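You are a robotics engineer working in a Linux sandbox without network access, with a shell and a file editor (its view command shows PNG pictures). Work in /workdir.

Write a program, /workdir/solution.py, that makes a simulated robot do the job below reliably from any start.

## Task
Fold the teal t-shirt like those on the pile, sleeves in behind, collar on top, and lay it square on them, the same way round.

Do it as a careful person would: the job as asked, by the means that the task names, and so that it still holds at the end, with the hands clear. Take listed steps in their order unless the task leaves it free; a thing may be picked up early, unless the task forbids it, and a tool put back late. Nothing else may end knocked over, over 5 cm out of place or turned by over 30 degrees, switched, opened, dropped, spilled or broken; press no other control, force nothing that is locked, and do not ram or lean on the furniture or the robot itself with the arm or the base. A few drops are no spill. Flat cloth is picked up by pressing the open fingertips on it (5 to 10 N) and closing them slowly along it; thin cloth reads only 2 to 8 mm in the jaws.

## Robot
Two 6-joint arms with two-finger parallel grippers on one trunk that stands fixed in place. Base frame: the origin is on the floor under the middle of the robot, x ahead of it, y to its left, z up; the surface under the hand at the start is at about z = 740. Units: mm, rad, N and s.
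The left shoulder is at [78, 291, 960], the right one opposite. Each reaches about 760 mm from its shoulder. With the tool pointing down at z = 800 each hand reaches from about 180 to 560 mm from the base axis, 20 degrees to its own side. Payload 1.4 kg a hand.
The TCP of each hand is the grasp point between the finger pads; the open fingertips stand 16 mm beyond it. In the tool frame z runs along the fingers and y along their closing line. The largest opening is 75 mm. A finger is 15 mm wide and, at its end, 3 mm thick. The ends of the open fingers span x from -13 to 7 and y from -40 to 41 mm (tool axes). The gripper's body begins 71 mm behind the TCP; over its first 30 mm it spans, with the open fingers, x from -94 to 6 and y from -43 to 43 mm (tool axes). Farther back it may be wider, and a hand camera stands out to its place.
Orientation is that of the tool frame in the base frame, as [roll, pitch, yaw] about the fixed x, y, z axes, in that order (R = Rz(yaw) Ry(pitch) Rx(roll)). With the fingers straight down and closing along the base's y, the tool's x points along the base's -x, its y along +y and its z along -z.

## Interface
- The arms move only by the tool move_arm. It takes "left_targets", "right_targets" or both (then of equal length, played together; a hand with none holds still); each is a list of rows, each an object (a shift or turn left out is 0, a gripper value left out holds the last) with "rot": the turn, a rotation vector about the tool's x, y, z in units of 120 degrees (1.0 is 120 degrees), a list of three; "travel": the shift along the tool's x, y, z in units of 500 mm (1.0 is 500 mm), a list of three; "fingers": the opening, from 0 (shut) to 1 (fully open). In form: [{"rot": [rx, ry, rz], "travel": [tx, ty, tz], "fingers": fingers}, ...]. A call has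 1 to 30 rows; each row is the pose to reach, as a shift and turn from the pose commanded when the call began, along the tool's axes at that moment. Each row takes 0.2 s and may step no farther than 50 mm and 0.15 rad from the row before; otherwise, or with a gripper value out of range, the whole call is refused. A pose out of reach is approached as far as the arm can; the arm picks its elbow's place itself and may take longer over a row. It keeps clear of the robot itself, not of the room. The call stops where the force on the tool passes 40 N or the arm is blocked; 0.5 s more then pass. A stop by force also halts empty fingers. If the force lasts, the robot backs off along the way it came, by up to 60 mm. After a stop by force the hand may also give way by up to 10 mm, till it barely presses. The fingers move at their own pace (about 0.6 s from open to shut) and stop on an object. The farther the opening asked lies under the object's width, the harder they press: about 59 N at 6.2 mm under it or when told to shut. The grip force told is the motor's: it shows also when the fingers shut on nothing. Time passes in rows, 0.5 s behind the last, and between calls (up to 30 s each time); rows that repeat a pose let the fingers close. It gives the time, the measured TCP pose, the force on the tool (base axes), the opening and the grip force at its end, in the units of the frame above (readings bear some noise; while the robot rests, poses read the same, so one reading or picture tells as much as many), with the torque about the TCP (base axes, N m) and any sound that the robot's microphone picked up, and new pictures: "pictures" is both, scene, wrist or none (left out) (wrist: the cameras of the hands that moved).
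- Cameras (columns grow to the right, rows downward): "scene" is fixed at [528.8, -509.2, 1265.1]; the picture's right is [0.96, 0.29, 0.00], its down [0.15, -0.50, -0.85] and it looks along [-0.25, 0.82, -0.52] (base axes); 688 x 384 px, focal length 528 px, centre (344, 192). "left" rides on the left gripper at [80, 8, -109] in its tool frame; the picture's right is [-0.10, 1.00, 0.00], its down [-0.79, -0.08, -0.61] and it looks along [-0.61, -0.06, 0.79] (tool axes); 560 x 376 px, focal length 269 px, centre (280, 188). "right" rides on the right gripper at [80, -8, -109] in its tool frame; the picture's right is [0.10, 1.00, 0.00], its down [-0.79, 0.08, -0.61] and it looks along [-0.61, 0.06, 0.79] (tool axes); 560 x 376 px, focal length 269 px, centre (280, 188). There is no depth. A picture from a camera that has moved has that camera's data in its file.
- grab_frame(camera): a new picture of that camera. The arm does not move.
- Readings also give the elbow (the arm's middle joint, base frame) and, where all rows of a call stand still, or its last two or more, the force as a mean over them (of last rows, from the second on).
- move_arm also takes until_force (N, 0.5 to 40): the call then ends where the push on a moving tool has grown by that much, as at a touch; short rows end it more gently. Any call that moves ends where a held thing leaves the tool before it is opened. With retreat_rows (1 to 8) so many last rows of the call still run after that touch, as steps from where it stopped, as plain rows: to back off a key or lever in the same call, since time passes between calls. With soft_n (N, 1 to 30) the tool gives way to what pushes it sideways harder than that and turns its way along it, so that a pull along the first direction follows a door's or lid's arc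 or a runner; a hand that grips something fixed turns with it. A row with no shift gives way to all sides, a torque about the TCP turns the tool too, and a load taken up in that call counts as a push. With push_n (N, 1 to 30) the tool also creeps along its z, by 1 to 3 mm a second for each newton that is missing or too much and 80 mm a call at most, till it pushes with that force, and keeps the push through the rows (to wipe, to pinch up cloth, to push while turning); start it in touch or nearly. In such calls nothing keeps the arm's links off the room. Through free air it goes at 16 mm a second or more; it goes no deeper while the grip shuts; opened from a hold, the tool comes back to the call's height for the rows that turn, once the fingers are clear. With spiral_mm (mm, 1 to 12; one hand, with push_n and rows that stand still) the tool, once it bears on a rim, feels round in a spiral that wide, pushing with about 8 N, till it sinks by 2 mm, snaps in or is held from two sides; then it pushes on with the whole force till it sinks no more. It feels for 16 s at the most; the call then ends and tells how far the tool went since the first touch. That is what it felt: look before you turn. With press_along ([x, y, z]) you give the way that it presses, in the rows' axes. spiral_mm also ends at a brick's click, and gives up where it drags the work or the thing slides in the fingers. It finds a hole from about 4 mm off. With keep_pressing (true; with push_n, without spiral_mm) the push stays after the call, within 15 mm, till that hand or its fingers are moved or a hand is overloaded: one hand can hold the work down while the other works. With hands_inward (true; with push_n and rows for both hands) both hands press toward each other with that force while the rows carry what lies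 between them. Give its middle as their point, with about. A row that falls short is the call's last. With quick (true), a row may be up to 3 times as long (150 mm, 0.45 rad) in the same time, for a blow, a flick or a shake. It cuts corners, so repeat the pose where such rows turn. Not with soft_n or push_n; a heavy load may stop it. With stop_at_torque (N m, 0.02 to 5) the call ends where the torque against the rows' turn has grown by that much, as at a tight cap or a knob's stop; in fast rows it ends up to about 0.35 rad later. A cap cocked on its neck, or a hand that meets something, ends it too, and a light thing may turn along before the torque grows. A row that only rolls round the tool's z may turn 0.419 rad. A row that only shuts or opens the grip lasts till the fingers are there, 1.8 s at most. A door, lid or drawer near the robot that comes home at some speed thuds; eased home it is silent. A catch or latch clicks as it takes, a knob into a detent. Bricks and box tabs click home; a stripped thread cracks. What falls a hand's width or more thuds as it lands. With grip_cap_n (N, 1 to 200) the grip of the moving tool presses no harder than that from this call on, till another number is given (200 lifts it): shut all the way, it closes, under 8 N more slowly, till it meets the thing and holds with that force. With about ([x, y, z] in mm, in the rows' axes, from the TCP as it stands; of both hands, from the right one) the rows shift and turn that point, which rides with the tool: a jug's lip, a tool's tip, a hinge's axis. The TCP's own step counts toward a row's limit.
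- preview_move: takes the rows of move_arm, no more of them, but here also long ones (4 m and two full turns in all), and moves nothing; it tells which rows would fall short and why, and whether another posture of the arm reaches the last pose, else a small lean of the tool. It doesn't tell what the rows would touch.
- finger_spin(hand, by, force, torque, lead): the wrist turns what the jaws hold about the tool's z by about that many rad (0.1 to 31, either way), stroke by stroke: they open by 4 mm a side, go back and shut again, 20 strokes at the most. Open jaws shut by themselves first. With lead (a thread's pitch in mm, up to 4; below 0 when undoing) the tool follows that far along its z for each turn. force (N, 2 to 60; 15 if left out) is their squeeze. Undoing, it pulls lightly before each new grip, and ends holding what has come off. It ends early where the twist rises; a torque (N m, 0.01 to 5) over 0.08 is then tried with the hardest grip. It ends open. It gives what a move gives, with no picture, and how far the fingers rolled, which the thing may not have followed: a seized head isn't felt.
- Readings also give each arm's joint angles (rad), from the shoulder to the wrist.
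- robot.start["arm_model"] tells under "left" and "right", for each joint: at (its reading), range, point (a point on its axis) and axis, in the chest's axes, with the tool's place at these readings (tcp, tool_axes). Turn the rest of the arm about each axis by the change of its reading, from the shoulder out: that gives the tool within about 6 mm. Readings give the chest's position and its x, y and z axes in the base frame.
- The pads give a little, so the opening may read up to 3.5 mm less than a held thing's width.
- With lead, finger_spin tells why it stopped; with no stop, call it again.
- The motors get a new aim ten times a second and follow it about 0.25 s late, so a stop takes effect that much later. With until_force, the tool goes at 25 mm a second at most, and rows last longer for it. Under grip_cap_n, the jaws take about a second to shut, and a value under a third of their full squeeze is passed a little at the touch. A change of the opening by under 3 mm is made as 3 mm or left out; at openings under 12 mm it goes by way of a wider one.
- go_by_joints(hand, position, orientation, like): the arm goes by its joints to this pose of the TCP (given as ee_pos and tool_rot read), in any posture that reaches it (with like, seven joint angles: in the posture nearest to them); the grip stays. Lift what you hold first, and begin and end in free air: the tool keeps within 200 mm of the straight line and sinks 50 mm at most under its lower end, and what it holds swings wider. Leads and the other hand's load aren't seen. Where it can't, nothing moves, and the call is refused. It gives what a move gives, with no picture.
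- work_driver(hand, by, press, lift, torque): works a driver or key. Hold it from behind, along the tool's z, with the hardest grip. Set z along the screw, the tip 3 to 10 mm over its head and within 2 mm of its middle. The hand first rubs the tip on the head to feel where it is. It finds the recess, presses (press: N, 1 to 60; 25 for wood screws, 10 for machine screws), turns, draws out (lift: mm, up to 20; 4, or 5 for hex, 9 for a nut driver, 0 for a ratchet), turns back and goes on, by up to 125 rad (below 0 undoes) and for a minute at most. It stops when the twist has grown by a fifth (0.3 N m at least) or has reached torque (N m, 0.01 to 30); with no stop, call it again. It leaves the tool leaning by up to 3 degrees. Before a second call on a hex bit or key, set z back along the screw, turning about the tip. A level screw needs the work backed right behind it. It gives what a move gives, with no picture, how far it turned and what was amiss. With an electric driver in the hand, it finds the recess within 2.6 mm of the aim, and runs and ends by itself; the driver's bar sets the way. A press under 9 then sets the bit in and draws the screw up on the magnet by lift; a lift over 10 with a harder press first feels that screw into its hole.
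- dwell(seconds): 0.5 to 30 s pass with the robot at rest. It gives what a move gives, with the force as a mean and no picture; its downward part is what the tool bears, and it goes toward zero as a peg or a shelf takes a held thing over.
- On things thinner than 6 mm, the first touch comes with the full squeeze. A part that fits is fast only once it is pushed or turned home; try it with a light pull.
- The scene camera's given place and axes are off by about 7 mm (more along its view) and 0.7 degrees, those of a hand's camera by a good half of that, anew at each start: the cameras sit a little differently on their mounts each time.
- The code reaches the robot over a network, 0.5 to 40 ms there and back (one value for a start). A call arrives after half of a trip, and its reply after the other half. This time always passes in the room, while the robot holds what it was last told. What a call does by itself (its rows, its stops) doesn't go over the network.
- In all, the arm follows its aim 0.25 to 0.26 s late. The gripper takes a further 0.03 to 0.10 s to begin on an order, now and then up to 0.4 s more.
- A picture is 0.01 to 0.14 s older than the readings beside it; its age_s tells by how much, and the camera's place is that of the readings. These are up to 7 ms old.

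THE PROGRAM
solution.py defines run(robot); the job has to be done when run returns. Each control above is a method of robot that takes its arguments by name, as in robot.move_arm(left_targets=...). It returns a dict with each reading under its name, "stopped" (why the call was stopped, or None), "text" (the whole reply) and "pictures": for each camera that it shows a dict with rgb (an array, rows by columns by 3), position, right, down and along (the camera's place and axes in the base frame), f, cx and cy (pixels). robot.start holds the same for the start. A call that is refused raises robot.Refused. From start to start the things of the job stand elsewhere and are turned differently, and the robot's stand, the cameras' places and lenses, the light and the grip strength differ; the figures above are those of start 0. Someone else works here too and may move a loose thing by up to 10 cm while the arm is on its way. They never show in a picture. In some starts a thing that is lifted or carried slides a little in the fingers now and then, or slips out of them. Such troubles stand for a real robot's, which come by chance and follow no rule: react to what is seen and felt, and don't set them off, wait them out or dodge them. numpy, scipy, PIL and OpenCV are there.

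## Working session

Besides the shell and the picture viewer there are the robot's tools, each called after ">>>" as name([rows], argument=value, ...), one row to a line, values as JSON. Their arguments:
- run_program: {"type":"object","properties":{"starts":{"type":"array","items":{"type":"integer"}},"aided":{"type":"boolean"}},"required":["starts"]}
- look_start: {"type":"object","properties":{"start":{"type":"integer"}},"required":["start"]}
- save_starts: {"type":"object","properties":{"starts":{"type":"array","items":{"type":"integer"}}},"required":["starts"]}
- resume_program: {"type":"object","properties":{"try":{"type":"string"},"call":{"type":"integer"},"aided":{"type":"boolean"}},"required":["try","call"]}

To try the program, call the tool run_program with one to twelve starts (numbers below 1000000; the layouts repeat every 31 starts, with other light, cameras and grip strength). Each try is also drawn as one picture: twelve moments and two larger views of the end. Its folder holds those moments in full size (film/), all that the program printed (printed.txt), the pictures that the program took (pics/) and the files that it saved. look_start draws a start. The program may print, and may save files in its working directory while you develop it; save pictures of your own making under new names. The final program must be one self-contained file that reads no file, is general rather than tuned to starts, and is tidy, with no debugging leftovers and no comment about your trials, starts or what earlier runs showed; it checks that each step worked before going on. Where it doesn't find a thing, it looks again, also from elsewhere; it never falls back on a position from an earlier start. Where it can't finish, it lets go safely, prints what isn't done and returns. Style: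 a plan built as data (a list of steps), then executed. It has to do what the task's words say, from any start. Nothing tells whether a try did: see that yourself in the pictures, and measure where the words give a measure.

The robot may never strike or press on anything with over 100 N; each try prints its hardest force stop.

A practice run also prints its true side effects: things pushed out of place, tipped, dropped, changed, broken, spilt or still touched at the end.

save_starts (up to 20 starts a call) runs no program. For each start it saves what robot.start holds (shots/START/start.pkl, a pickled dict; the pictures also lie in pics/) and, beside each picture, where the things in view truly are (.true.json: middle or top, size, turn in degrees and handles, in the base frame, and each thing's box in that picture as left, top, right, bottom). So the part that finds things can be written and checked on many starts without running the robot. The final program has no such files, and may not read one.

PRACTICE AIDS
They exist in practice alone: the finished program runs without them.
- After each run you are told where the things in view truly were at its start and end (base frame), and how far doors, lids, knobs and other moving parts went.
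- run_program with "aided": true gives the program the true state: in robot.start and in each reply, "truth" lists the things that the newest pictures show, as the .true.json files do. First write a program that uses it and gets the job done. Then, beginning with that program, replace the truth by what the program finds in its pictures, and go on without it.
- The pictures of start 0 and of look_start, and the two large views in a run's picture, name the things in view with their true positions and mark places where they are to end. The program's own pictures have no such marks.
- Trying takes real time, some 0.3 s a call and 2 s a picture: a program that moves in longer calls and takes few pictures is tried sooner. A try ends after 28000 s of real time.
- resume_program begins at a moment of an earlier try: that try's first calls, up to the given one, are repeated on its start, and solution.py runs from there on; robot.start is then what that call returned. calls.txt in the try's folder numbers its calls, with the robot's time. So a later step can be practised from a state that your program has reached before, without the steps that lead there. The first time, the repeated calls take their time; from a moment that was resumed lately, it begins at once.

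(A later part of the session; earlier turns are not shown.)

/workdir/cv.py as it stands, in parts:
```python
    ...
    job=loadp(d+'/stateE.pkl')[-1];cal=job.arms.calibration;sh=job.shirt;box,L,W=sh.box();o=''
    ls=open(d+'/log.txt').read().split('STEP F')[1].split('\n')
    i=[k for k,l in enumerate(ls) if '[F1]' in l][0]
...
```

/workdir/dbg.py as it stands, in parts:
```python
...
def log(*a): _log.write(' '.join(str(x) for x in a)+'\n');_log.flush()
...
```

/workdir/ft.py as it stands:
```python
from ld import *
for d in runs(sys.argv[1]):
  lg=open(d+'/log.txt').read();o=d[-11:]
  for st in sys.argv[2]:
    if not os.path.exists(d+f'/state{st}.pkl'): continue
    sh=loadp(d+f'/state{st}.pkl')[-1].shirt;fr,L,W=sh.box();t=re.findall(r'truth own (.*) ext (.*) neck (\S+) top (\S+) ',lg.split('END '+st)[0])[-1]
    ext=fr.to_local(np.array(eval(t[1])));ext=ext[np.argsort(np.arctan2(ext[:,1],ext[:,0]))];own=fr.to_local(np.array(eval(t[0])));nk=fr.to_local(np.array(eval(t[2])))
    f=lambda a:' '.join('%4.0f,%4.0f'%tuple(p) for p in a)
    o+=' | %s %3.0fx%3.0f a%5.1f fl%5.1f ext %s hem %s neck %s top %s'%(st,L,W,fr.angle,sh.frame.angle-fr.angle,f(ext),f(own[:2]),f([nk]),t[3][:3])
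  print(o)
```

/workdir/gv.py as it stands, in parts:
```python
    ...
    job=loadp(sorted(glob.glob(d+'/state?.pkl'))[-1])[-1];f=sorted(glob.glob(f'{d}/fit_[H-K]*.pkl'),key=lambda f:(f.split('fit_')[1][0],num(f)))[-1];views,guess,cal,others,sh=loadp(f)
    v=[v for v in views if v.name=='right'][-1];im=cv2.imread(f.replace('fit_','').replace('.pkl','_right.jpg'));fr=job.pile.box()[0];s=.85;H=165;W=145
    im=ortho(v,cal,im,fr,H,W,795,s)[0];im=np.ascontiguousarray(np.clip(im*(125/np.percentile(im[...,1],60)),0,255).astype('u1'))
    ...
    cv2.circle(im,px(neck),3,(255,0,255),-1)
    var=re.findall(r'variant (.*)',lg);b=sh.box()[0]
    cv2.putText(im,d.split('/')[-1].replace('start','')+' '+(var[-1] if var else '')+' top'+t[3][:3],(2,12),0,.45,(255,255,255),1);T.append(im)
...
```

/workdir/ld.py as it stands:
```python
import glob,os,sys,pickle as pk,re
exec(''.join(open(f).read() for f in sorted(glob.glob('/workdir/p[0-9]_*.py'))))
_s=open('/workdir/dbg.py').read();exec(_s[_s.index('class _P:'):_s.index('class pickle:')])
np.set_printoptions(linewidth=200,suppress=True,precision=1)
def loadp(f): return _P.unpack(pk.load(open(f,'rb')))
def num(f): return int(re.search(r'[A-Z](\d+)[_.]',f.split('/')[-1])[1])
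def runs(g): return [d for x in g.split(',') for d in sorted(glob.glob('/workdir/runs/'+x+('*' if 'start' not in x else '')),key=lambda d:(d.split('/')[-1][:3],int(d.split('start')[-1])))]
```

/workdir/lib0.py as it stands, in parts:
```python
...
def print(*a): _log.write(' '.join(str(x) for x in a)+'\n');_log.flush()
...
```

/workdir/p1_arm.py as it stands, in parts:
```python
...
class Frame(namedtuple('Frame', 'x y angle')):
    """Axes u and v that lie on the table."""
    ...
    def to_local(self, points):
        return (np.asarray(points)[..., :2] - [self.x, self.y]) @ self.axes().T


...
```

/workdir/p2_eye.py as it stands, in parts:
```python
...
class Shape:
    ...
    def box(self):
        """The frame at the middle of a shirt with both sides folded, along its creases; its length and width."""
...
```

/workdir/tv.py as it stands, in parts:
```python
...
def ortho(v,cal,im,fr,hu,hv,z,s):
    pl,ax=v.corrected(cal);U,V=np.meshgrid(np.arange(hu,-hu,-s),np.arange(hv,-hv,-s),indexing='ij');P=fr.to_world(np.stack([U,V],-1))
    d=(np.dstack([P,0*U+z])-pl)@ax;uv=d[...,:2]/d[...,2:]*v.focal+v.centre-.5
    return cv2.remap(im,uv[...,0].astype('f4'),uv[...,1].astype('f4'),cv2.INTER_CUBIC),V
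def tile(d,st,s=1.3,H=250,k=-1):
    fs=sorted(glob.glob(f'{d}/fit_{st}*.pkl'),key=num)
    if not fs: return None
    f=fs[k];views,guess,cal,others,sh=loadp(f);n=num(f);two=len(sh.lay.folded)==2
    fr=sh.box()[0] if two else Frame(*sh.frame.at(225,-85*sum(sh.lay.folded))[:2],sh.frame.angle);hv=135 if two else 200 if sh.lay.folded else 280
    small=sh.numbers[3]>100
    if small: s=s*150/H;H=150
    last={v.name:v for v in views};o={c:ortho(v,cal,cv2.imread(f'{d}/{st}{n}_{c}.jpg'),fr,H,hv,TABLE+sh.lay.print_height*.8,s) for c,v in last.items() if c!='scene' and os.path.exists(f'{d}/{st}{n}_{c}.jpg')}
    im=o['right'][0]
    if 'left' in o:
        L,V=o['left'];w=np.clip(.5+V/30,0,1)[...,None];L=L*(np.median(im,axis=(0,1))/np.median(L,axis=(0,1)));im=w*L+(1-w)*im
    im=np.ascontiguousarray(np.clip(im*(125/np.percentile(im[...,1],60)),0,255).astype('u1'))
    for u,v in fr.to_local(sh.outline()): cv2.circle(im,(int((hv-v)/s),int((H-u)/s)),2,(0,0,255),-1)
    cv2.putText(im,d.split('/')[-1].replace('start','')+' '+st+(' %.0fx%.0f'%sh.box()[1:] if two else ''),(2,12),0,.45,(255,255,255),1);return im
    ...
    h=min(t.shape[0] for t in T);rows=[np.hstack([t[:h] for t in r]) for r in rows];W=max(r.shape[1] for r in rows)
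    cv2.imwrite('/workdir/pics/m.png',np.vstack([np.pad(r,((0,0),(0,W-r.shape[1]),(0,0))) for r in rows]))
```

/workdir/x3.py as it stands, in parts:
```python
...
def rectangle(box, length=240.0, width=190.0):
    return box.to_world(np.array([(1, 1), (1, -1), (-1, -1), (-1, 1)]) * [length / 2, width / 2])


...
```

```bash
cd /workdir; cat > gw.py <<'E'
# gw.py RUNS STEP [cols] : top views after a step in the TRUE top pile shirt's frame
from cv import *
from tv import ortho
T=[];st=sys.argv[2]
for d in runs(sys.argv[1]):
    fs=sorted(glob.glob(f'{d}/fit_{st}*.pkl'),key=num)
    if not fs: print(d,'none');continue
    f=fs[-1];views,guess,cal,others,sh=loadp(f);lg=open(d+'/log.txt').read()
    t=re.findall(r'truth own (.*) ext (.*) neck (\S+) top (\S+) \| piles (\S+) ?(\S*)',lg.split('END '+st)[0])[-1];fr=Frame(*map(float,t[4].split(',')))
    v=[v for v in views if v.name=='right'][-1];im=cv2.imread(f.replace('fit_','').replace('.pkl','_right.jpg'));s=1.0;H=150;W=135
    im=ortho(v,cal,im,fr,H,W,795,s)[0];im=np.ascontiguousarray(np.clip(im*(125/np.percentile(im[...,1],60)),0,255).astype('u1'))
    px=lambda uv:(int((W-uv[1])/s),int((H-uv[0])/s))
    for e,c in((0,(0,255,0)),(25,(0,255,255))): cv2.rectangle(im,px((114.5+e,94.5+e)),px((-114.5-e,-94.5-e)),c,1)
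    ext=fr.to_local(np.array(eval(t[1])));ext=ext[np.argsort(np.arctan2(ext[:,1],ext[:,0]))];neck=fr.to_local(np.array(eval(t[2])));hem=fr.to_local(np.array(eval(t[0])))
    for p in ext: cv2.circle(im,px(p),2,(0,0,255),-1)
    cv2.circle(im,px(neck),2,(255,0,255),-1)
    var=re.findall(r'variant (.*)',lg);b=sh.box()[0]
    cv2.putText(im,d.split('/')[-1].replace('start','')+' '+(var[-1] if var else '')+' top'+t[3][:3],(2,12),0,.45,(255,255,255),1);T.append(im)
    low=Frame(*map(float,t[5].split(','))) if t[5] else fr;g=lambda a:' '.join('%4.0f,%4.0f'%tuple(p) for p in a)
    home=re.findall(r'piles ([-\d,]+)',lg)[0]
    print('%-11s'%d.split('/')[-1],'ext',g(ext),'neck',g([neck]),'top',t[3][:3],'fit',g([fr.to_local([b.x,b.y])]),'%4.1f'%(b.angle-fr.angle),'| low',g([fr.to_local([low.x,low.y])]),'%3.0f'%(low.angle-fr.angle),'| pile',t[4],'home',home)
n=int(sys.argv[3]) if len(sys.argv)>3 else 6
T+=[0*T[0]]*(-len(T)%n);cv2.imwrite('/workdir/pics/m.png',np.vstack([np.hstack(T[i:i+n]) for i in range(0,len(T),n)]))
E
python3 gw.py '055*' K; grep -H 'FAIL\|NOTE' runs/055*/log.txt | cut -c1-220
```

```text
055_start3  ext -130, -83   78,-102   90,  96 -120,  89 neck   96,   6 top 813 fit  -11,  -0 -2.8 | low   12,  -1  -2 | pile 400,2,6 home 461,-310,21
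055_start9  ext -126, -72   92, -90   87, 108 -124,  92 neck  100,   9 top 815 fit   -7,  11 -1.7 | low   11,  -5  -2 | pile 365,-7,2 home 498,-509,34
055_start11 ext -128, -78   81, -84   74, 117 -133,  84 neck   93,  34 top 813 fit   -5,  10  1.7 | low   12,  -2  -1 | pile 362,1,2 home 281,-466,-17
055_start13 ext -125, -84   75, -96   74, 110 -120,  91 neck   87,  23 top 818 fit  -14,   3 -1.3 | low   11,  -2  -2 | pile 354,-3,4 home 325,-325,10
055_start17 ext  -94,-122  121, -96   78,  95 -118,  30 neck  112,  10 top 814 fit   11, -32  6.7 | low   29, -66   6 | pile 437,5,-32 home 329,-536,-26
055_start18 ext  -63, -91  135, -38   73, 153 -123,  75 neck  113,  66 top 814 fit   20,  20  4.6 | low   34,  20  12 | pile 387,-25,-29 home 457,-308,-30
055_start19 ext  273, 161  132,  95  164, 320   -1, 201 neck  227, 243 top 802 fit  144, 188 22.9 | low   42,   1  21 | pile 509,23,-65 home 480,-586,-12
055_start22 ext  381, 126  168,  76  324, 312  136, 250 neck  356, 232 top 773 fit    1,   5  4.1 | low   12,  12   8 | pile 364,-39,-19 home 498,-373,-26
055_start26 ext  190,  15  403,  50  350, 227  171, 182 neck  383, 148 top 779 fit    1,   5  5.4 | low   14,  28   0 | pile 366,-22,-15 home 497,-367,-19
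055_start28 ext -114, -77   75,-105   78, 115 -115,  93 neck   98,  15 top 817 fit   -5,  11  1.3 | low   12,  -1  -2 | pile 372,-1,5 home 454,-630,22
/workdir/runs/055_start29 none
055_start30 ext  141, -40  325,   5  256, 197   82, 113 neck  304,  99 top 791 fit  207,  74 20.8 | low   11, -25  -7 | pile 463,1,-24 home 379,-407,-12
runs/055_start11/log.txt:  NOTE 117 ['stopped in row 9 (left hand): the force on the tool passed its limit at 40 N (the readings are from after the stop); the commanded pose is now the measured one']
runs/055_start11/log.txt:  FAILED the shirt doesn't lie as it should
runs/055_start13/log.txt:  NOTE 121 ['stopped in row 7 (left hand): the force on the tool passed its limit at 40 N (the readings are from after the stop); the commanded pose is now the measured one']
runs/055_start17/log.txt:  NOTE 76 ['left hand out of reach, approached as far as the arm can: row 9 (row 9: the arm is stretched; short by 4.0 mm and 0.0 rad)']
runs/055_start17/log.txt:  NOTE 85 ['stopped in row 1 (right hand): the force on the tool passed its limit at 40 N (the readings are from after the stop); the commanded pose is now the measured one']
runs/055_start17/log.txt:  FAILED the shirt doesn't lie as it should
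runs/055_start18/log.txt:  FAILED the pile is out of the hands' reach
runs/055_start19/log.txt:  NOTE 80 ['left hand out of reach, approached as far as the arm can: row 16 (row 16: the arm is stretched; short by 12.0 mm and 0.017 rad)']
runs/055_start19/log.txt:  NOTE 86 ['left hand out of reach, approached as far as the arm can: row 7 (row 7: joint 4 at its end (1 is at the shoulder); short by 19.0 mm and 0.052 rad)']
runs/055_start19/log.txt:  NOTE 100 ['left hand out of reach, approached as far as the arm can: row 2 (row 2: the arm is stretched; short by 5.0 mm and 0.0 rad)']
runs/055_start19/log.txt:  NOTE 118 ['left hand out of reach, approached as far as the arm can: row 5 (row 5: the arm is stretched; short by 3.0 mm and 0.0 rad)']
runs/055_start19/log.txt:  NOTE 125 ['stopped in row 3 (left hand): the force on the tool passed its limit at 40 N (the readings are from after the stop); the commanded pose is now the measured one']
runs/055_start19/log.txt:  NOTE 134 ["left hand out of reach, approached as far as the arm can: row 1 (row 1: the arm can't take that pose from this posture; short by 0.0 mm and 0.07 rad)"]
runs/055_start19/log.txt:  NOTE 135 ['stopped in row 7 (right hand): the arm was blocked (hand on something outside); the commanded pose is now the measured one']
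runs/055_start19/log.txt:  NOTE 145 ['stopped in row 1 (right hand): the arm was blocked (hand on something outside); the commanded pose is now the measured one']
runs/055_start19/log.txt:  NOTE 151 ['left hand out of reach, approached as far as the arm can: row 2 (row 2: joint 6 at its end (1 is at the shoulder); short by 25.0 mm and 0.087 rad)']
runs/055_start19/log.txt:  NOTE 154 ['left hand out of reach, approached as far as the arm can: row 16 (row 16: joint 6 at its end (1 is at the shoulder); short by 7.0 mm and 0.035 rad)']
runs/055_start19/log.txt:  NOTE 155 ['left hand out of reach, approached as far as the arm can: row 1 (row 1: joint 6 at its end (1 is at the shoulder); short by 9.0 mm and 0.017 rad)']
runs/055_start19/log.txt:  NOTE 156 ['left hand out of reach, approached as far as the arm can: row 3 (row 3: joint 6 at its end (1 is at the shoulder); short by 11.0 mm and 0.035 rad)']
runs/055_start19/log.txt:  NOTE 157 ['left hand out of reach, approached as far as the arm can: row 3 (row 3: joint 6 at its end (1 is at the shoulder); short by 13.0 mm and 0.017 rad)']
runs/055_start19/log.txt:  NOTE 162 ['left hand out of reach, approached as far as the arm can: row 2 (row 2: joint 6 at its end (1 is at the shoulder); short by 18.0 mm and 0.07 rad)']
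runs/055_start19/log.txt:  NOTE 163 ['left hand out of reach, approached as far as the arm can: row 3 (row 3: joint 6 at its end (1 is at the shoulder); short by 14.0 mm and 0.035 rad)']
runs/055_start19/log.txt:  NOTE 164 ['left hand out of reach, approached as far as the arm can: row 2 (row 2: joint 6 at its end (1 is at the shoulder); short by 13.0 mm and 0.017 rad)']
runs/055_start19/log.txt:  NOTE 167 ['left hand out of reach, approached as far as the arm can: row 16 (row 16: joint 6 at its end (1 is at the shoulder); short by 20.0 mm and 0.07 rad)']
runs/055_start19/log.txt:  NOTE 168 ['left hand out of reach, approached as far as the arm can: row 2 (row 2: joint 6 at its end (1 is at the shoulder); short by 22.0 mm and 0.052 rad)']
runs/055_start19/log.txt:  NOTE 169 ['left hand out of reach, approached as far as the arm can: row 1 (row 1: joint 6 at its end (1 is at the shoulder); short by 9.0 mm and 0.017 rad)']
runs/055_start19/log.txt:  NOTE 170 ['left hand out of reach, approached as far as the arm can: row 2 (row 2: joint 6 at its end (1 is at the shoulder); short by 7.0 mm and 0.017 rad)']
runs/055_start19/log.txt:  FAILED the hands can't be set down on the cloth
runs/055_start22/log.txt:  NOTE 90 ['stopped in row 3 (right hand): the force on the tool passed its limit at 46 N (the readings are from after the stop); the commanded pose is now the measured one']
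runs/055_start22/log.txt:  NOTE 96 ['stopped in row 3 (right hand): the force on the tool passed its limit at 62 N (the readings are from after the stop); the commanded pose is now the measured one']
runs/055_start22/log.txt:  FAILED the hands can't be set down on the cloth
runs/055_start26/log.txt:  NOTE 86 ['stopped in row 5 (left hand): the force on the tool passed its limit at 48 N (the readings are from after the stop); the commanded pose is now the measured one']
runs/055_start26/log.txt:  NOTE 96 ['stopped in row 3 (right hand): the force on the tool passed its limit at 51 N (the readings are from after the stop); the commanded pose is now the measured one']
runs/055_start26/log.txt:  NOTE 102 ['stopped in row 3 (right hand): the force on the tool passed its limit at 57 N (the readings are from after the stop); the commanded pose is now the measured one']
runs/055_start26/log.txt:  FAILED the hands can't be set down on the cloth
runs/055_start28/log.txt:  NOTE 107 ['stopped in row 5 (left hand): the force on the tool passed its limit at 40 N (the readings are from after the stop); the commanded pose is now the measured one']
runs/055_start28/log.txt:  NOTE 108 ['stopped in row 10 (left hand): the force on the tool passed its limit at 40 N (the readings are from after the stop); the commanded pose is now the measured one']
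runs/055_start29/log.txt:  FAILED the pile can't be seen
runs/055_start30/log.txt:  NOTE 129 ["left hand out of reach, approached as far as the arm can: row 1 (row 1: the arm can't take that pose from this posture; short by 0.0 mm and 0.052 rad)"]
runs/055_start30/log.txt:  FAILED the fingers get no hold on the cloth
runs/055_start9/log.txt:  NOTE 86 ['stopped in row 3 (left hand): the force on the tool passed its limit at 40 N (the readings are from after the stop); the commanded pose is now the measured one']
runs/055_start9/log.txt:  FAILED the shirt doesn't lie as it should
```

View /workdir/pics/m.png

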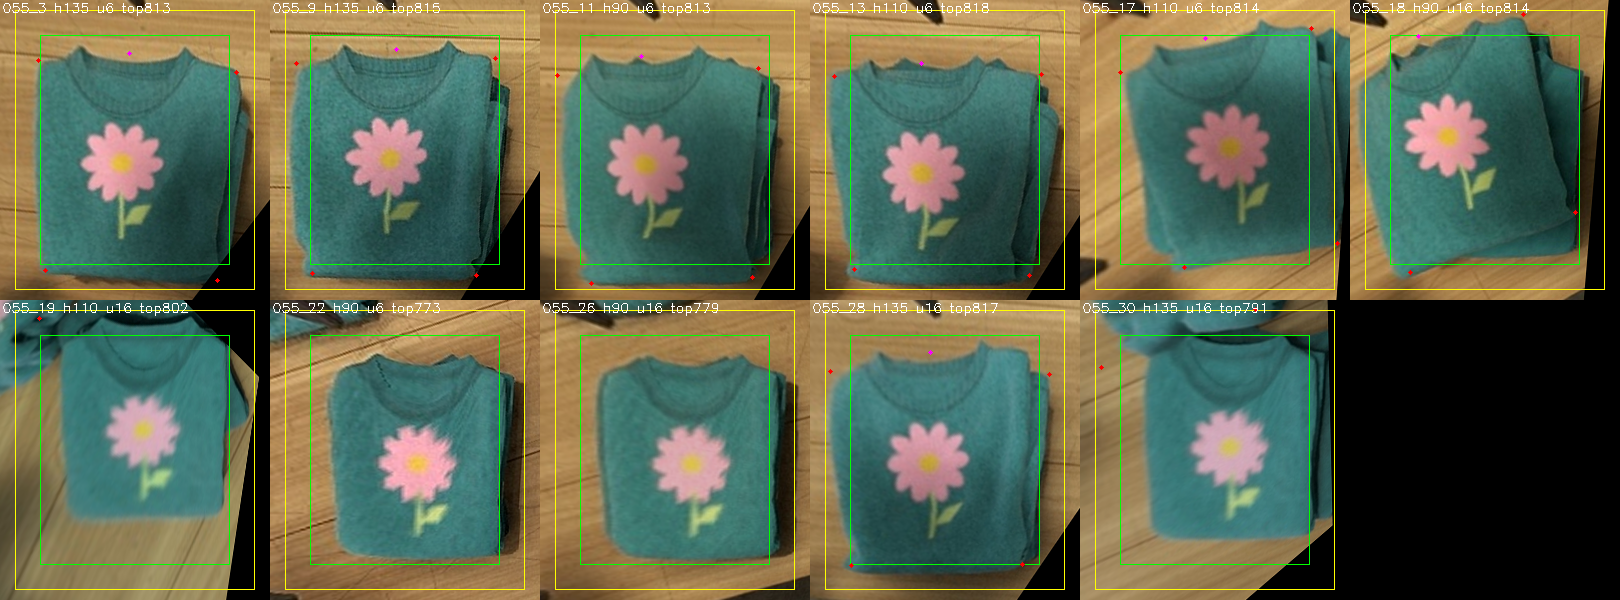

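```bash
cd /workdir; for n in 17 30 11 3; do echo == $n; awk '/STEP I/,/END I/' runs/055_start$n/log.txt | grep -v 'locate\|\[I' | cut -c1-130 | sed 's/truth own.*| piles/piles/' | head -12; grep -B1 'END I' runs/055_start$n/log.txt | head -1 | sed 's/.*piles/piles/';  done; for n in 9 11; do echo == $n;  awk '/STEP L/,/END L/' runs/055_start$n/log.txt | grep -v locate | cut -c1-130 | head -11; done
```

```text
== 17
STEP I fetch
  push [ 328.3 -535.5  -27.2] [398.   0.   0.] beta 96 u 21 ('right', -90, 0, 40) 20 [[398.   0.   0.]]
   c54 t126   | l 384,379,978,-21,15,0 lag 4,-1,-2,-1,0,0 F4,2,2 g75.1
   c55 t132   | r 287,-667,849,-117,1,0 lag 1,-3,6,0,1,0 F2,-3,2 g75.1
   c56 t133   | r 288,-669,789,-117,1,0 lag 2,-5,6,0,1,0 F0,0,2 g75.1
   c57 t136   | r 307,-612,743,-116,-0,-0 lag -3,-5,-4,-0,1,-0 F3,-6,-3 g75.1
   c58 t138   | r 366,-475,753,-109,-0,-1 lag -2,-5,-4,-0,1,-1 F3,-5,-2 g75.1
   c59 t141   | r 402,-340,756,-102,1,1 lag 1,-10,-1,-0,2,0 F3,-3,-0 g75.1
   c60 t144   | r 418,-193,759,-95,0,0 lag 1,-12,5,-1,2,1 F-4,-3,3 g75.1
   c61 t146   | r 422,-108,759,-90,0,-0 lag 4,-16,10,-1,2,1 F-4,-6,6 g75.1
   c62 t148   | r 414,-132,893,-90,-2,-2 lag -4,0,-5,-0,-0,-1 F-0,-0,-3 g75.1
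  truth own [[738, 0, 742], [710, -75, 745], [734, 33, 763], [700, -71, 749]] ext [[575, -52], [745, -114], [793, 65], [586, 104]]
piles 449,-1,-16 452,-67,-24
== 30
STEP I fetch
  push [ 380.5 -406.8  -12.6] [398.   0.   0.] beta 94 u 13 ('right', -90, 0, 40) 15 [[398.   0.   0.]]
   c61 t145   | l 382,380,979,-20,15,-0 lag 2,0,-1,-0,0,-0 F4,1,3 g74.9
   c62 t150   | r 365,-541,848,-103,1,1 lag 1,-1,6,-0,1,1 F0,1,1 g74.9
   c63 t152   | r 365,-542,788,-103,1,0 lag 1,-2,6,-0,1,1 F-1,-1,0 g74.9
   c64 t154   | r 375,-486,744,-102,-0,-1 lag -1,-6,-3,-1,1,0 F3,-3,-1 g74.9
   c65 t157   | r 399,-337,752,-97,0,-0 lag -1,-6,-3,-0,1,-0 F4,-1,-3 g74.9
   c66 t160   | r 411,-196,758,-93,1,1 lag 1,-10,3,-1,1,1 F-3,-2,2 g74.9
   c67 t162   | r 417,-109,758,-88,-3,1 lag 8,-15,9,-2,2,1 F-2,-4,4 g74.9
   c68 t164   | r 408,-133,894,-90,-2,-1 lag -2,2,-6,-0,-0,-1 F0,-0,-2 g74.9
  truth own [[729, 54, 742], [705, -62, 745], [702, 38, 756], [697, -42, 746]] ext [[534, -58], [746, -113], [764, 90], [556, 92]]
  END I call 71 real 709
piles 430,0,-11 438,-31,-18
== 11
STEP I fetch
  push [ 282.9 -470.   -17. ] [398.   0.   0.] beta 85 u -1 ('right', -90, 0, 40) 18 [[398.   0.   0.]]
   c54 t123   | l 383,380,979,-20,15,-0 lag 3,-0,-1,-0,0,-0 F6,3,3 g74.5
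   c55 t129   | r 244,-600,847,-107,1,0 lag 1,-2,4,-0,1,0 F0,-0,2 g75.0
   c56 t130   | r 244,-599,786,-107,0,0 lag 1,-2,3,-0,1,0 F-0,-0,2 g75.0
   c57 t132   | r 263,-547,747,-106,0,0 lag 0,-6,-2,-0,1,0 F1,-4,-2 g75.0
   c58 t135   | r 322,-413,755,-101,1,1 lag 4,-9,0,-0,2,1 F1,-3,0 g75.0
   c59 t138   | r 357,-269,752,-96,-1,-0 lag -0,-4,-0,-0,1,1 F-3,-1,1 g75.0
   c60 t140   | r 393,-136,756,-91,0,-0 lag 1,-8,3,-0,1,0 F-4,-3,2 g75.0
   c61 t141   | r 396,-103,751,-89,-1,-0 lag -0,-7,1,-0,1,0 F-3,-2,1 g75.0
   c62 t143   | r 394,-138,894,-90,-1,-1 lag -2,-2,-6,-0,0,-1 F-2,0,-3 g75.0
  truth own [[715, 2, 745], [702, -74, 744], [703, 31, 750], [704, -56, 751]] ext [[556, 91], [535, -75], [752, -106], [762, 98]] 
piles 364,0,2 375,-1,1
== 3
STEP I fetch
  push [ 461.1 -310.    20.5] [398.   0.   0.] beta 91 u -12 ('right', -90, 0, 40) 12 [[398.   0.   0.]]
   c61 t139   | l 380,381,979,-20,15,-0 lag 1,1,-1,-0,0,-0 F-1,-0,-2 g75.0
   c62 t144   | r 500,-439,851,-70,1,0 lag 3,1,8,-0,1,1 F-1,1,2 g74.6
   c63 t145   | r 500,-438,790,-69,1,0 lag 3,1,7,0,1,1 F-0,0,1 g74.6
   c64 t148   | r 471,-390,742,-72,-1,-1 lag 1,-4,-4,-0,0,-0 F5,-2,-1 g74.6
   c65 t151   | r 425,-253,756,-81,1,1 lag 7,-9,-1,-0,2,1 F4,-2,-0 g74.6
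   c66 t153   | r 381,-103,756,-87,-5,-0 lag 1,-8,2,-0,1,0 F2,-0,1 g74.6
   c67 t155   | r 379,-135,899,-90,-2,-2 lag -1,-0,-5,-0,-0,-1 F0,0,-3 g74.6
  truth own [[729, 29, 743], [711, -55, 745], [703, 30, 756], [676, -60, 762]] ext [[529, -71], [729, -113], [763, 80], [552, 96]]
  END I call 70 real 688
piles 401,2,6 413,2,4
== 9
STEP L back
  push [357.9   3.5   0.3] [ 501.1 -504.2   33.6] beta -91 u -11 ('left', -90, 32, 10) 12 [[ 408.3 -311.9   20.3]]
   c81 t194   | r 330,-559,1002,-30,15,0 lag -0,2,2,0,0,0 F-4,4,-4 g74.9
   c82 t196   | l 349,135,849,-90,32,0 lag 3,-2,6,0,0,0 F1,-1,3 g74.9
   c83 t197   | l 348,135,788,-90,32,0 lag 2,-2,5,0,0,0 F-1,-0,1 g74.9
   c84 t200   | l 340,84,749,-88,31,-0 lag -0,4,1,0,-0,0 F-1,2,0 g74.9
   c85 t202   | l 344,-65,763,-78,31,0 lag 4,10,12,1,-1,0 F-2,7,6 g74.9
  NOTE 86 ['stopped in row 3 (left hand): the force on the tool passed its limit at 40 N (the readings are from after the stop); t
   c86 t204   | l 347,-77,764,-77,32,0 lag 0,0,0,0,0,0 F2,-1,-1 g74.9
   c87 t206   | l 342,-189,879,-71,32,-1 lag -2,1,-12,-0,-1,-0 F-2,4,-3 g74.9
   c88 t209   | l 381,380,981,-20,15,0 lag 1,-0,1,0,0,1 F-6,-1,-4 g74.9
== 11
STEP L back
  push [356.4  10.4   3.7] [ 282.9 -470.   -17. ] beta -92 u 12 ('left', -90, 32, 10) 11 [[ 333.1 -281.3   -8.7]]
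   c112 t234   | r 328,-557,1001,-30,15,0 lag -2,2,1,0,0,0 F-2,3,-2 g75.0
   c113 t236   | l 363,145,847,-86,32,1 lag 3,-0,4,-0,-0,1 F2,-2,2 g74.6
   c114 t238   | l 363,144,787,-86,32,1 lag 3,-1,5,-0,-0,1 F0,1,2 g74.6
   c115 t240   | l 361,91,751,-87,32,-0 lag -1,4,2,0,-0,0 F-2,2,1 g74.6
   c116 t243   | l 378,-62,766,-93,32,1 lag 8,4,15,1,0,1 F0,2,4 g74.6
  NOTE 117 ['stopped in row 9 (left hand): the force on the tool passed its limit at 40 N (the readings are from after the stop); 
   c117 t245   | l 374,-141,767,-96,32,-0 lag 0,0,0,0,0,0 F2,-2,-0 g74.6
   c118 t247   | l 359,-141,875,-99,31,-2 lag -1,3,-13,0,-1,-1 F-2,2,-2 g74.6
   c119 t250   | l 377,377,977,-20,15,-0 lag -3,-3,-3,-0,0,-0 F-4,-1,-2 g74.6
```

```bash
cd /workdir; python3 ft.py '055*' F | cut -c1-140;  python3 ft.py '055*' H | cut -c1-140; for n in 3 9 11 13 28; do grep '  lay' runs/055_start$n/log.txt; done; awk '/STEP K/,/END K/' runs/055_start11/log.txt | grep -v locate | cut -c1-170 | tail -22
```

```text
/055_start3 | F 240x189 a  2.1 fl  1.9 ext -116, -84   92, -90   93,  98 -115,  85 hem   49,  38   58, -41 neck  103,  11 top 774
/055_start9 | F 246x191 a -1.4 fl  0.3 ext -120, -80  102, -97   94,  96 -117,  81 hem   47,  38   56, -55 neck  109,  -0 top 778
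055_start11 | F 242x187 a  4.4 fl  0.8 ext -119, -82   99, -99   96, 107 -107,  85 hem   56,   6   47, -70 neck  111,  10 top 773
055_start13 | F 240x188 a  3.7 fl  1.3 ext -113, -87   97, -97   93,  98 -109,  84 hem   69,  28   55, -69 neck  105,  13 top 775
055_start17 | F 245x178 a -3.7 fl -1.4 ext -120, -74   99, -89   95,  98 -117,  77 hem   60,  21   51, -57 neck  108,  10 top 774
055_start18 | F 242x189 a -0.8 fl -1.7 ext -116, -93   91,-108  100,  96 -116,  81 hem   69,  50   57, -44 neck  109,   0 top 772
055_start19 | F 242x195 a -2.1 fl  3.6 ext -119, -81  104, -79   80, 108 -121,  80 hem   44,  34   67, -55 neck  103,  12 top 777
055_start22 | F 243x197 a  4.4 fl  1.3 ext -118, -87   98, -89   93, 108 -106,  91 hem   35,  29   51, -61 neck  105,  20 top 772
055_start26 | F 242x183 a  1.2 fl  0.8 ext -121, -80   94, -89   90,  98 -107,  88 hem   30,  22   44, -52 neck  100,  11 top 775
055_start28 | F 238x191 a  3.1 fl  0.4 ext -117, -77   94, -99   95, 100 -104,  90 hem   74,  44   48, -47 neck  105,  -1 top 777
055_start29 | F 244x190 a  0.7 fl  1.2 ext -119, -80   95, -99   92, 106 -106,  88 hem   65,  32   54, -50 neck  106,  11 top 774
055_start30 | F 247x194 a  0.6 fl -1.3 ext -119, -86  101, -99   98, 105 -110,  86 hem   64,  59   54, -52 neck  110,  -4 top 778
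/055_start3 | H 236x189 a -8.8 fl  1.7 ext -113, -86   91, -97   95,  99 -116,  83 hem   69,  43   64, -42 neck  104,  13 top 772
/055_start9 | H 241x194 a -1.8 fl  2.6 ext -111, -87  105, -97   94,  97 -115,  81 hem   67,  47   59, -58 neck  110,  -0 top 775
055_start11 | H 240x187 a -3.3 fl -0.0 ext -118, -80  101, -99   99, 106 -106,  87 hem   57,   7   49, -69 neck  113,   9 top 773
055_start13 | H 237x187 a -3.5 fl  1.1 ext -112, -87   99, -96   96,  98 -109,  86 hem   71,  29   61, -83 neck  106,  13 top 774
055_start17 | H 237x176 a -7.6 fl -1.5 ext -119, -74  101, -87  100,  95 -112,  76 hem   72,  19   58, -59 neck  110,   8 top 773
055_start18 | H 241x190 a -1.2 fl -1.6 ext -112, -94   91,-108   98,  98 -117,  78 hem   70,  51   59, -46 neck  108,   1 top 771
055_start19 | H 240x185 a  1.6 fl  4.7 ext -122, -78   99, -89   88,  97 -116,  83 hem   60,  28   64, -65 neck  103,   1 top 775
055_start22 | H 237x190 a -2.3 fl -1.4 ext -117, -93   94,-100   94, 103 -107,  85 hem   50,  25   55, -66 neck  106,  16 top 772
055_start26 | H 242x186 a -5.3 fl  1.7 ext -117, -85   90, -92   85, 101 -111,  84 hem   37,  22   53, -54 neck   97,  13 top 774
055_start28 | H 234x192 a -8.5 fl  4.2 ext -105, -88   99, -94   95, 100 -102,  89 hem   80,  43   70, -67 neck  107,  -0 top 776
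055_start29 | H 241x190 a -1.6 fl -0.9 ext -120, -71   94, -98  100, 106 -107,  88 hem   70,  33   56, -52 neck  109,  11 top 772
055_start30 | H 242x197 a -7.1 fl  1.8 ext -113, -91  107, -99   98, 105 -109,  80 hem   68,  65   60, -53 neck  114,  -4 top 777
  lay [250.3  -1.1  -4.9] (np.float64(234.47459229183838), np.float64(191.53474440697))
  lay [281.7  -8.   -3.4] (np.float64(239.81936489173822), np.float64(192.57606297834195))
  lay [247.7   6.6   0. ] (np.float64(239.3660489169452), np.float64(183.99387068698118))
  lay [243.1   8.8   1.7] (np.float64(234.39369282274805), np.float64(185.36096461769705))
  lay [251.6   7.9  -2.7] (np.float64(234.24826195858452), np.float64(192.42734621302867))
   c94 t200   | l 511,78,744,-85,35,3 lag 18,-7,27,-0,3,3 F-3,1,8 g22.1 | r 524,-57,746,95,34,-3 lag 10,3,17,-0,1,-2 F0,-0,4 g22.7
   c95 t201   | l 497,96,743,-85,33,0 lag 6,-5,1,-0,1,1 F0,-1,-0 g22.2 | r 517,-72,747,95,33,-1 lag 1,4,-7,-0,0,0 F7,2,-2 g22.7
   c96 t202   | l 487,102,826,-85,33,-2 lag -4,-0,-6,-0,0,-1 F-1,-0,-3 g22.2 | r 512,-75,836,95,33,-0 lag -4,1,-9,-0,0,1 F-0,0,-2 g22.7
   c97 t204 [K5]  | l 511,184,1024,-60,25,3 lag -0,-3,7,-0,1,1 F-6,2,-2 g75.0 | r 512,-130,1022,60,26,-3 lag 0,2,7,0,1,-1 F-5,-2,-2 g75.0
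   c98 t206   | l 493,91,843,-88,33,-0 lag -2,2,3,-0,0,-0 F-5,2,1 g47.0 | r 498,-62,842,92,33,0 lag -3,-1,2,0,0,0 F-9,-3,0 g47.0
   c99 t208 [K6]  | l 499,88,792,-88,34,1 lag 3,-2,9,-0,1,1 F0,0,2 g47.0 | r 503,-59,792,92,33,-1 lag 2,2,8,0,0,-1 F1,0,2 g47.0
  undisturbed True
   c100 t209   | l 495,89,761,-88,33,-0 lag 2,-1,7,-0,1,1 F-1,0,2 g47.0 | r 503,-60,761,92,33,-0 lag 4,3,8,0,1,-1 F0,0,2 g47.0
   c101 t210   | l 503,86,742,-88,34,2 lag 10,-5,25,0,1,2 F-5,2,8 g46.9 | r 507,-58,744,92,34,-1 lag 9,6,28,0,2,-2 F-2,-2,9 g47.1
   c102 t212 [K7]  | l 512,84,743,-88,35,3 lag 19,-7,25,-0,2,4 F-0,0,6 g4.8 | r 506,-57,744,92,34,-0 lag 9,7,28,-0,2,-2 F-4,-3,8 g3.3
  lay [247.7   6.6   0. ] (np.float64(239.3660489169452), np.float64(183.99387068698118))
   c103 t214 [K8]  | l 484,92,819,-88,33,14 lag -2,-1,-3,-0,0,-1 F5,-2,-1 g4.7 | r 488,-65,817,92,33,-13 lag -2,3,-5,0,1,1 F4,2,-2 g3.2
   c104 t216 [K9]  | l 336,79,837,-88,33,21 lag -1,-2,-1,-0,0,-1 F4,-2,-0 g4.6 | r 340,-77,835,92,33,-20 lag -0,3,-2,0,1,1 F4,2,0 g3.2
   c105 t219 [K10]  | l 252,76,798,-99,48,16 lag 3,-3,3,0,1,1 F-2,-0,2 g4.6 | r 255,-76,804,98,43,-17 lag 2,5,5,-1,1,-1 F-2,1,0 g3.1
   c106 t220   | l 249,79,794,-100,48,15 lag -0,0,-0,0,0,0 F-1,-1,0 g22.6 | r 252,-80,800,98,42,-16 lag -0,1,1,-0,0,-0 F-1,1,-0 g22.1
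   c107 t221   | l 246,103,810,-100,48,14 lag -2,1,-3,-0,-1,-0 F-0,-1,-4 g22.6 | r 248,-104,817,99,42,-14 lag -2,-2,-4,-0,-1,1 F0,1,-5 g22.1
   c108 t222   | l 246,103,900,-100,48,14 lag -2,1,-3,-0,0,-0 F-0,-1,-3 g22.6 | r 249,-103,907,99,42,-15 lag -1,-1,-4,0,0,1 F0,-1,-3 g22.1
   c109 t225 [K11]  | r 238,-24,1037,11,12,2 lag -1,-1,0,0,0,0 F-2,-3,-3 g75.0
   c110 t229 [K12]  | r 371,-117,1029,100,11,-5 lag -1,-0,1,-0,-0,-0 F-2,-2,-1 g75.0
   c111 t231 [K13]  | r 291,-95,1042,56,11,0 lag 3,2,-1,0,0,0 F3,3,2 g75.0
  truth own [[413, 32, 791], [408, -40, 791], [393, 52, 791], [397, -31, 795]] ext [[226, 80], [237, -81], [446, -80], [432, 121]] neck 454,38,783 top 813.0 | piles 362,1
  END K call 111 real 982
```

```bash
cd /workdir; ls; wc -l p1_arm.py p2_eye.py p3_move.py p4_job.py x3.py x4.py x5.py dbg.py mk.py
```

```text
col.py
coldata.pkl
colfit.py
colfit2.py
colfit3.py
cp.py
crop.py
cv.py
dbg.py
dry.py
e10.py
e11.py
e12.py
e13.py
e14.py
e15.py
e16.py
e17.py
e18.py
e19.py
e2.py
e20.py
e21.py
e22.py
e23.py
e24.py
e25.py
e26.py
e27.py
e28.py
e29.py
e3.py
e4.py
e5.py
e6.py
e7.py
e8.py
e9.py
f14.py
f16.py
f18.py
f25.py
f5.py
f8.py
ff.py
fit1.pkl
fit2.pkl
fs.py
ft.py
gg.py
gv.py
gw.py
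h1.py
kin.py
ld.py
lg.sh
lib0.py
lib1.py
log.txt
m2.py
mk.py
mont.py
old_p4_049.txt
ov.py
p1_arm.py
p2_eye.py
p3_move.py
p4_job.py
pics
rect.py
runs
shots
sl.py
solution.py
sq.py
start0
t1.py
t2.py
t3.py
t4.py
t5.py
top.py
tp.sh
tv.py
u1.py
u2.py
v0.py
v1.py
v2.py
v3.py
v4.py
v5.py
v6.py
w1.py
w2.py
w3.py
w4.py
w5.py
x1.py
x2.py
x3.py
x4.py
x5.py
  245 p1_arm.py
  332 p2_eye.py
  115 p3_move.py
  407 p4_job.py
  110 x3.py
   25 x4.py
  165 x5.py
   88 dbg.py
   10 mk.py
 1497 total
```

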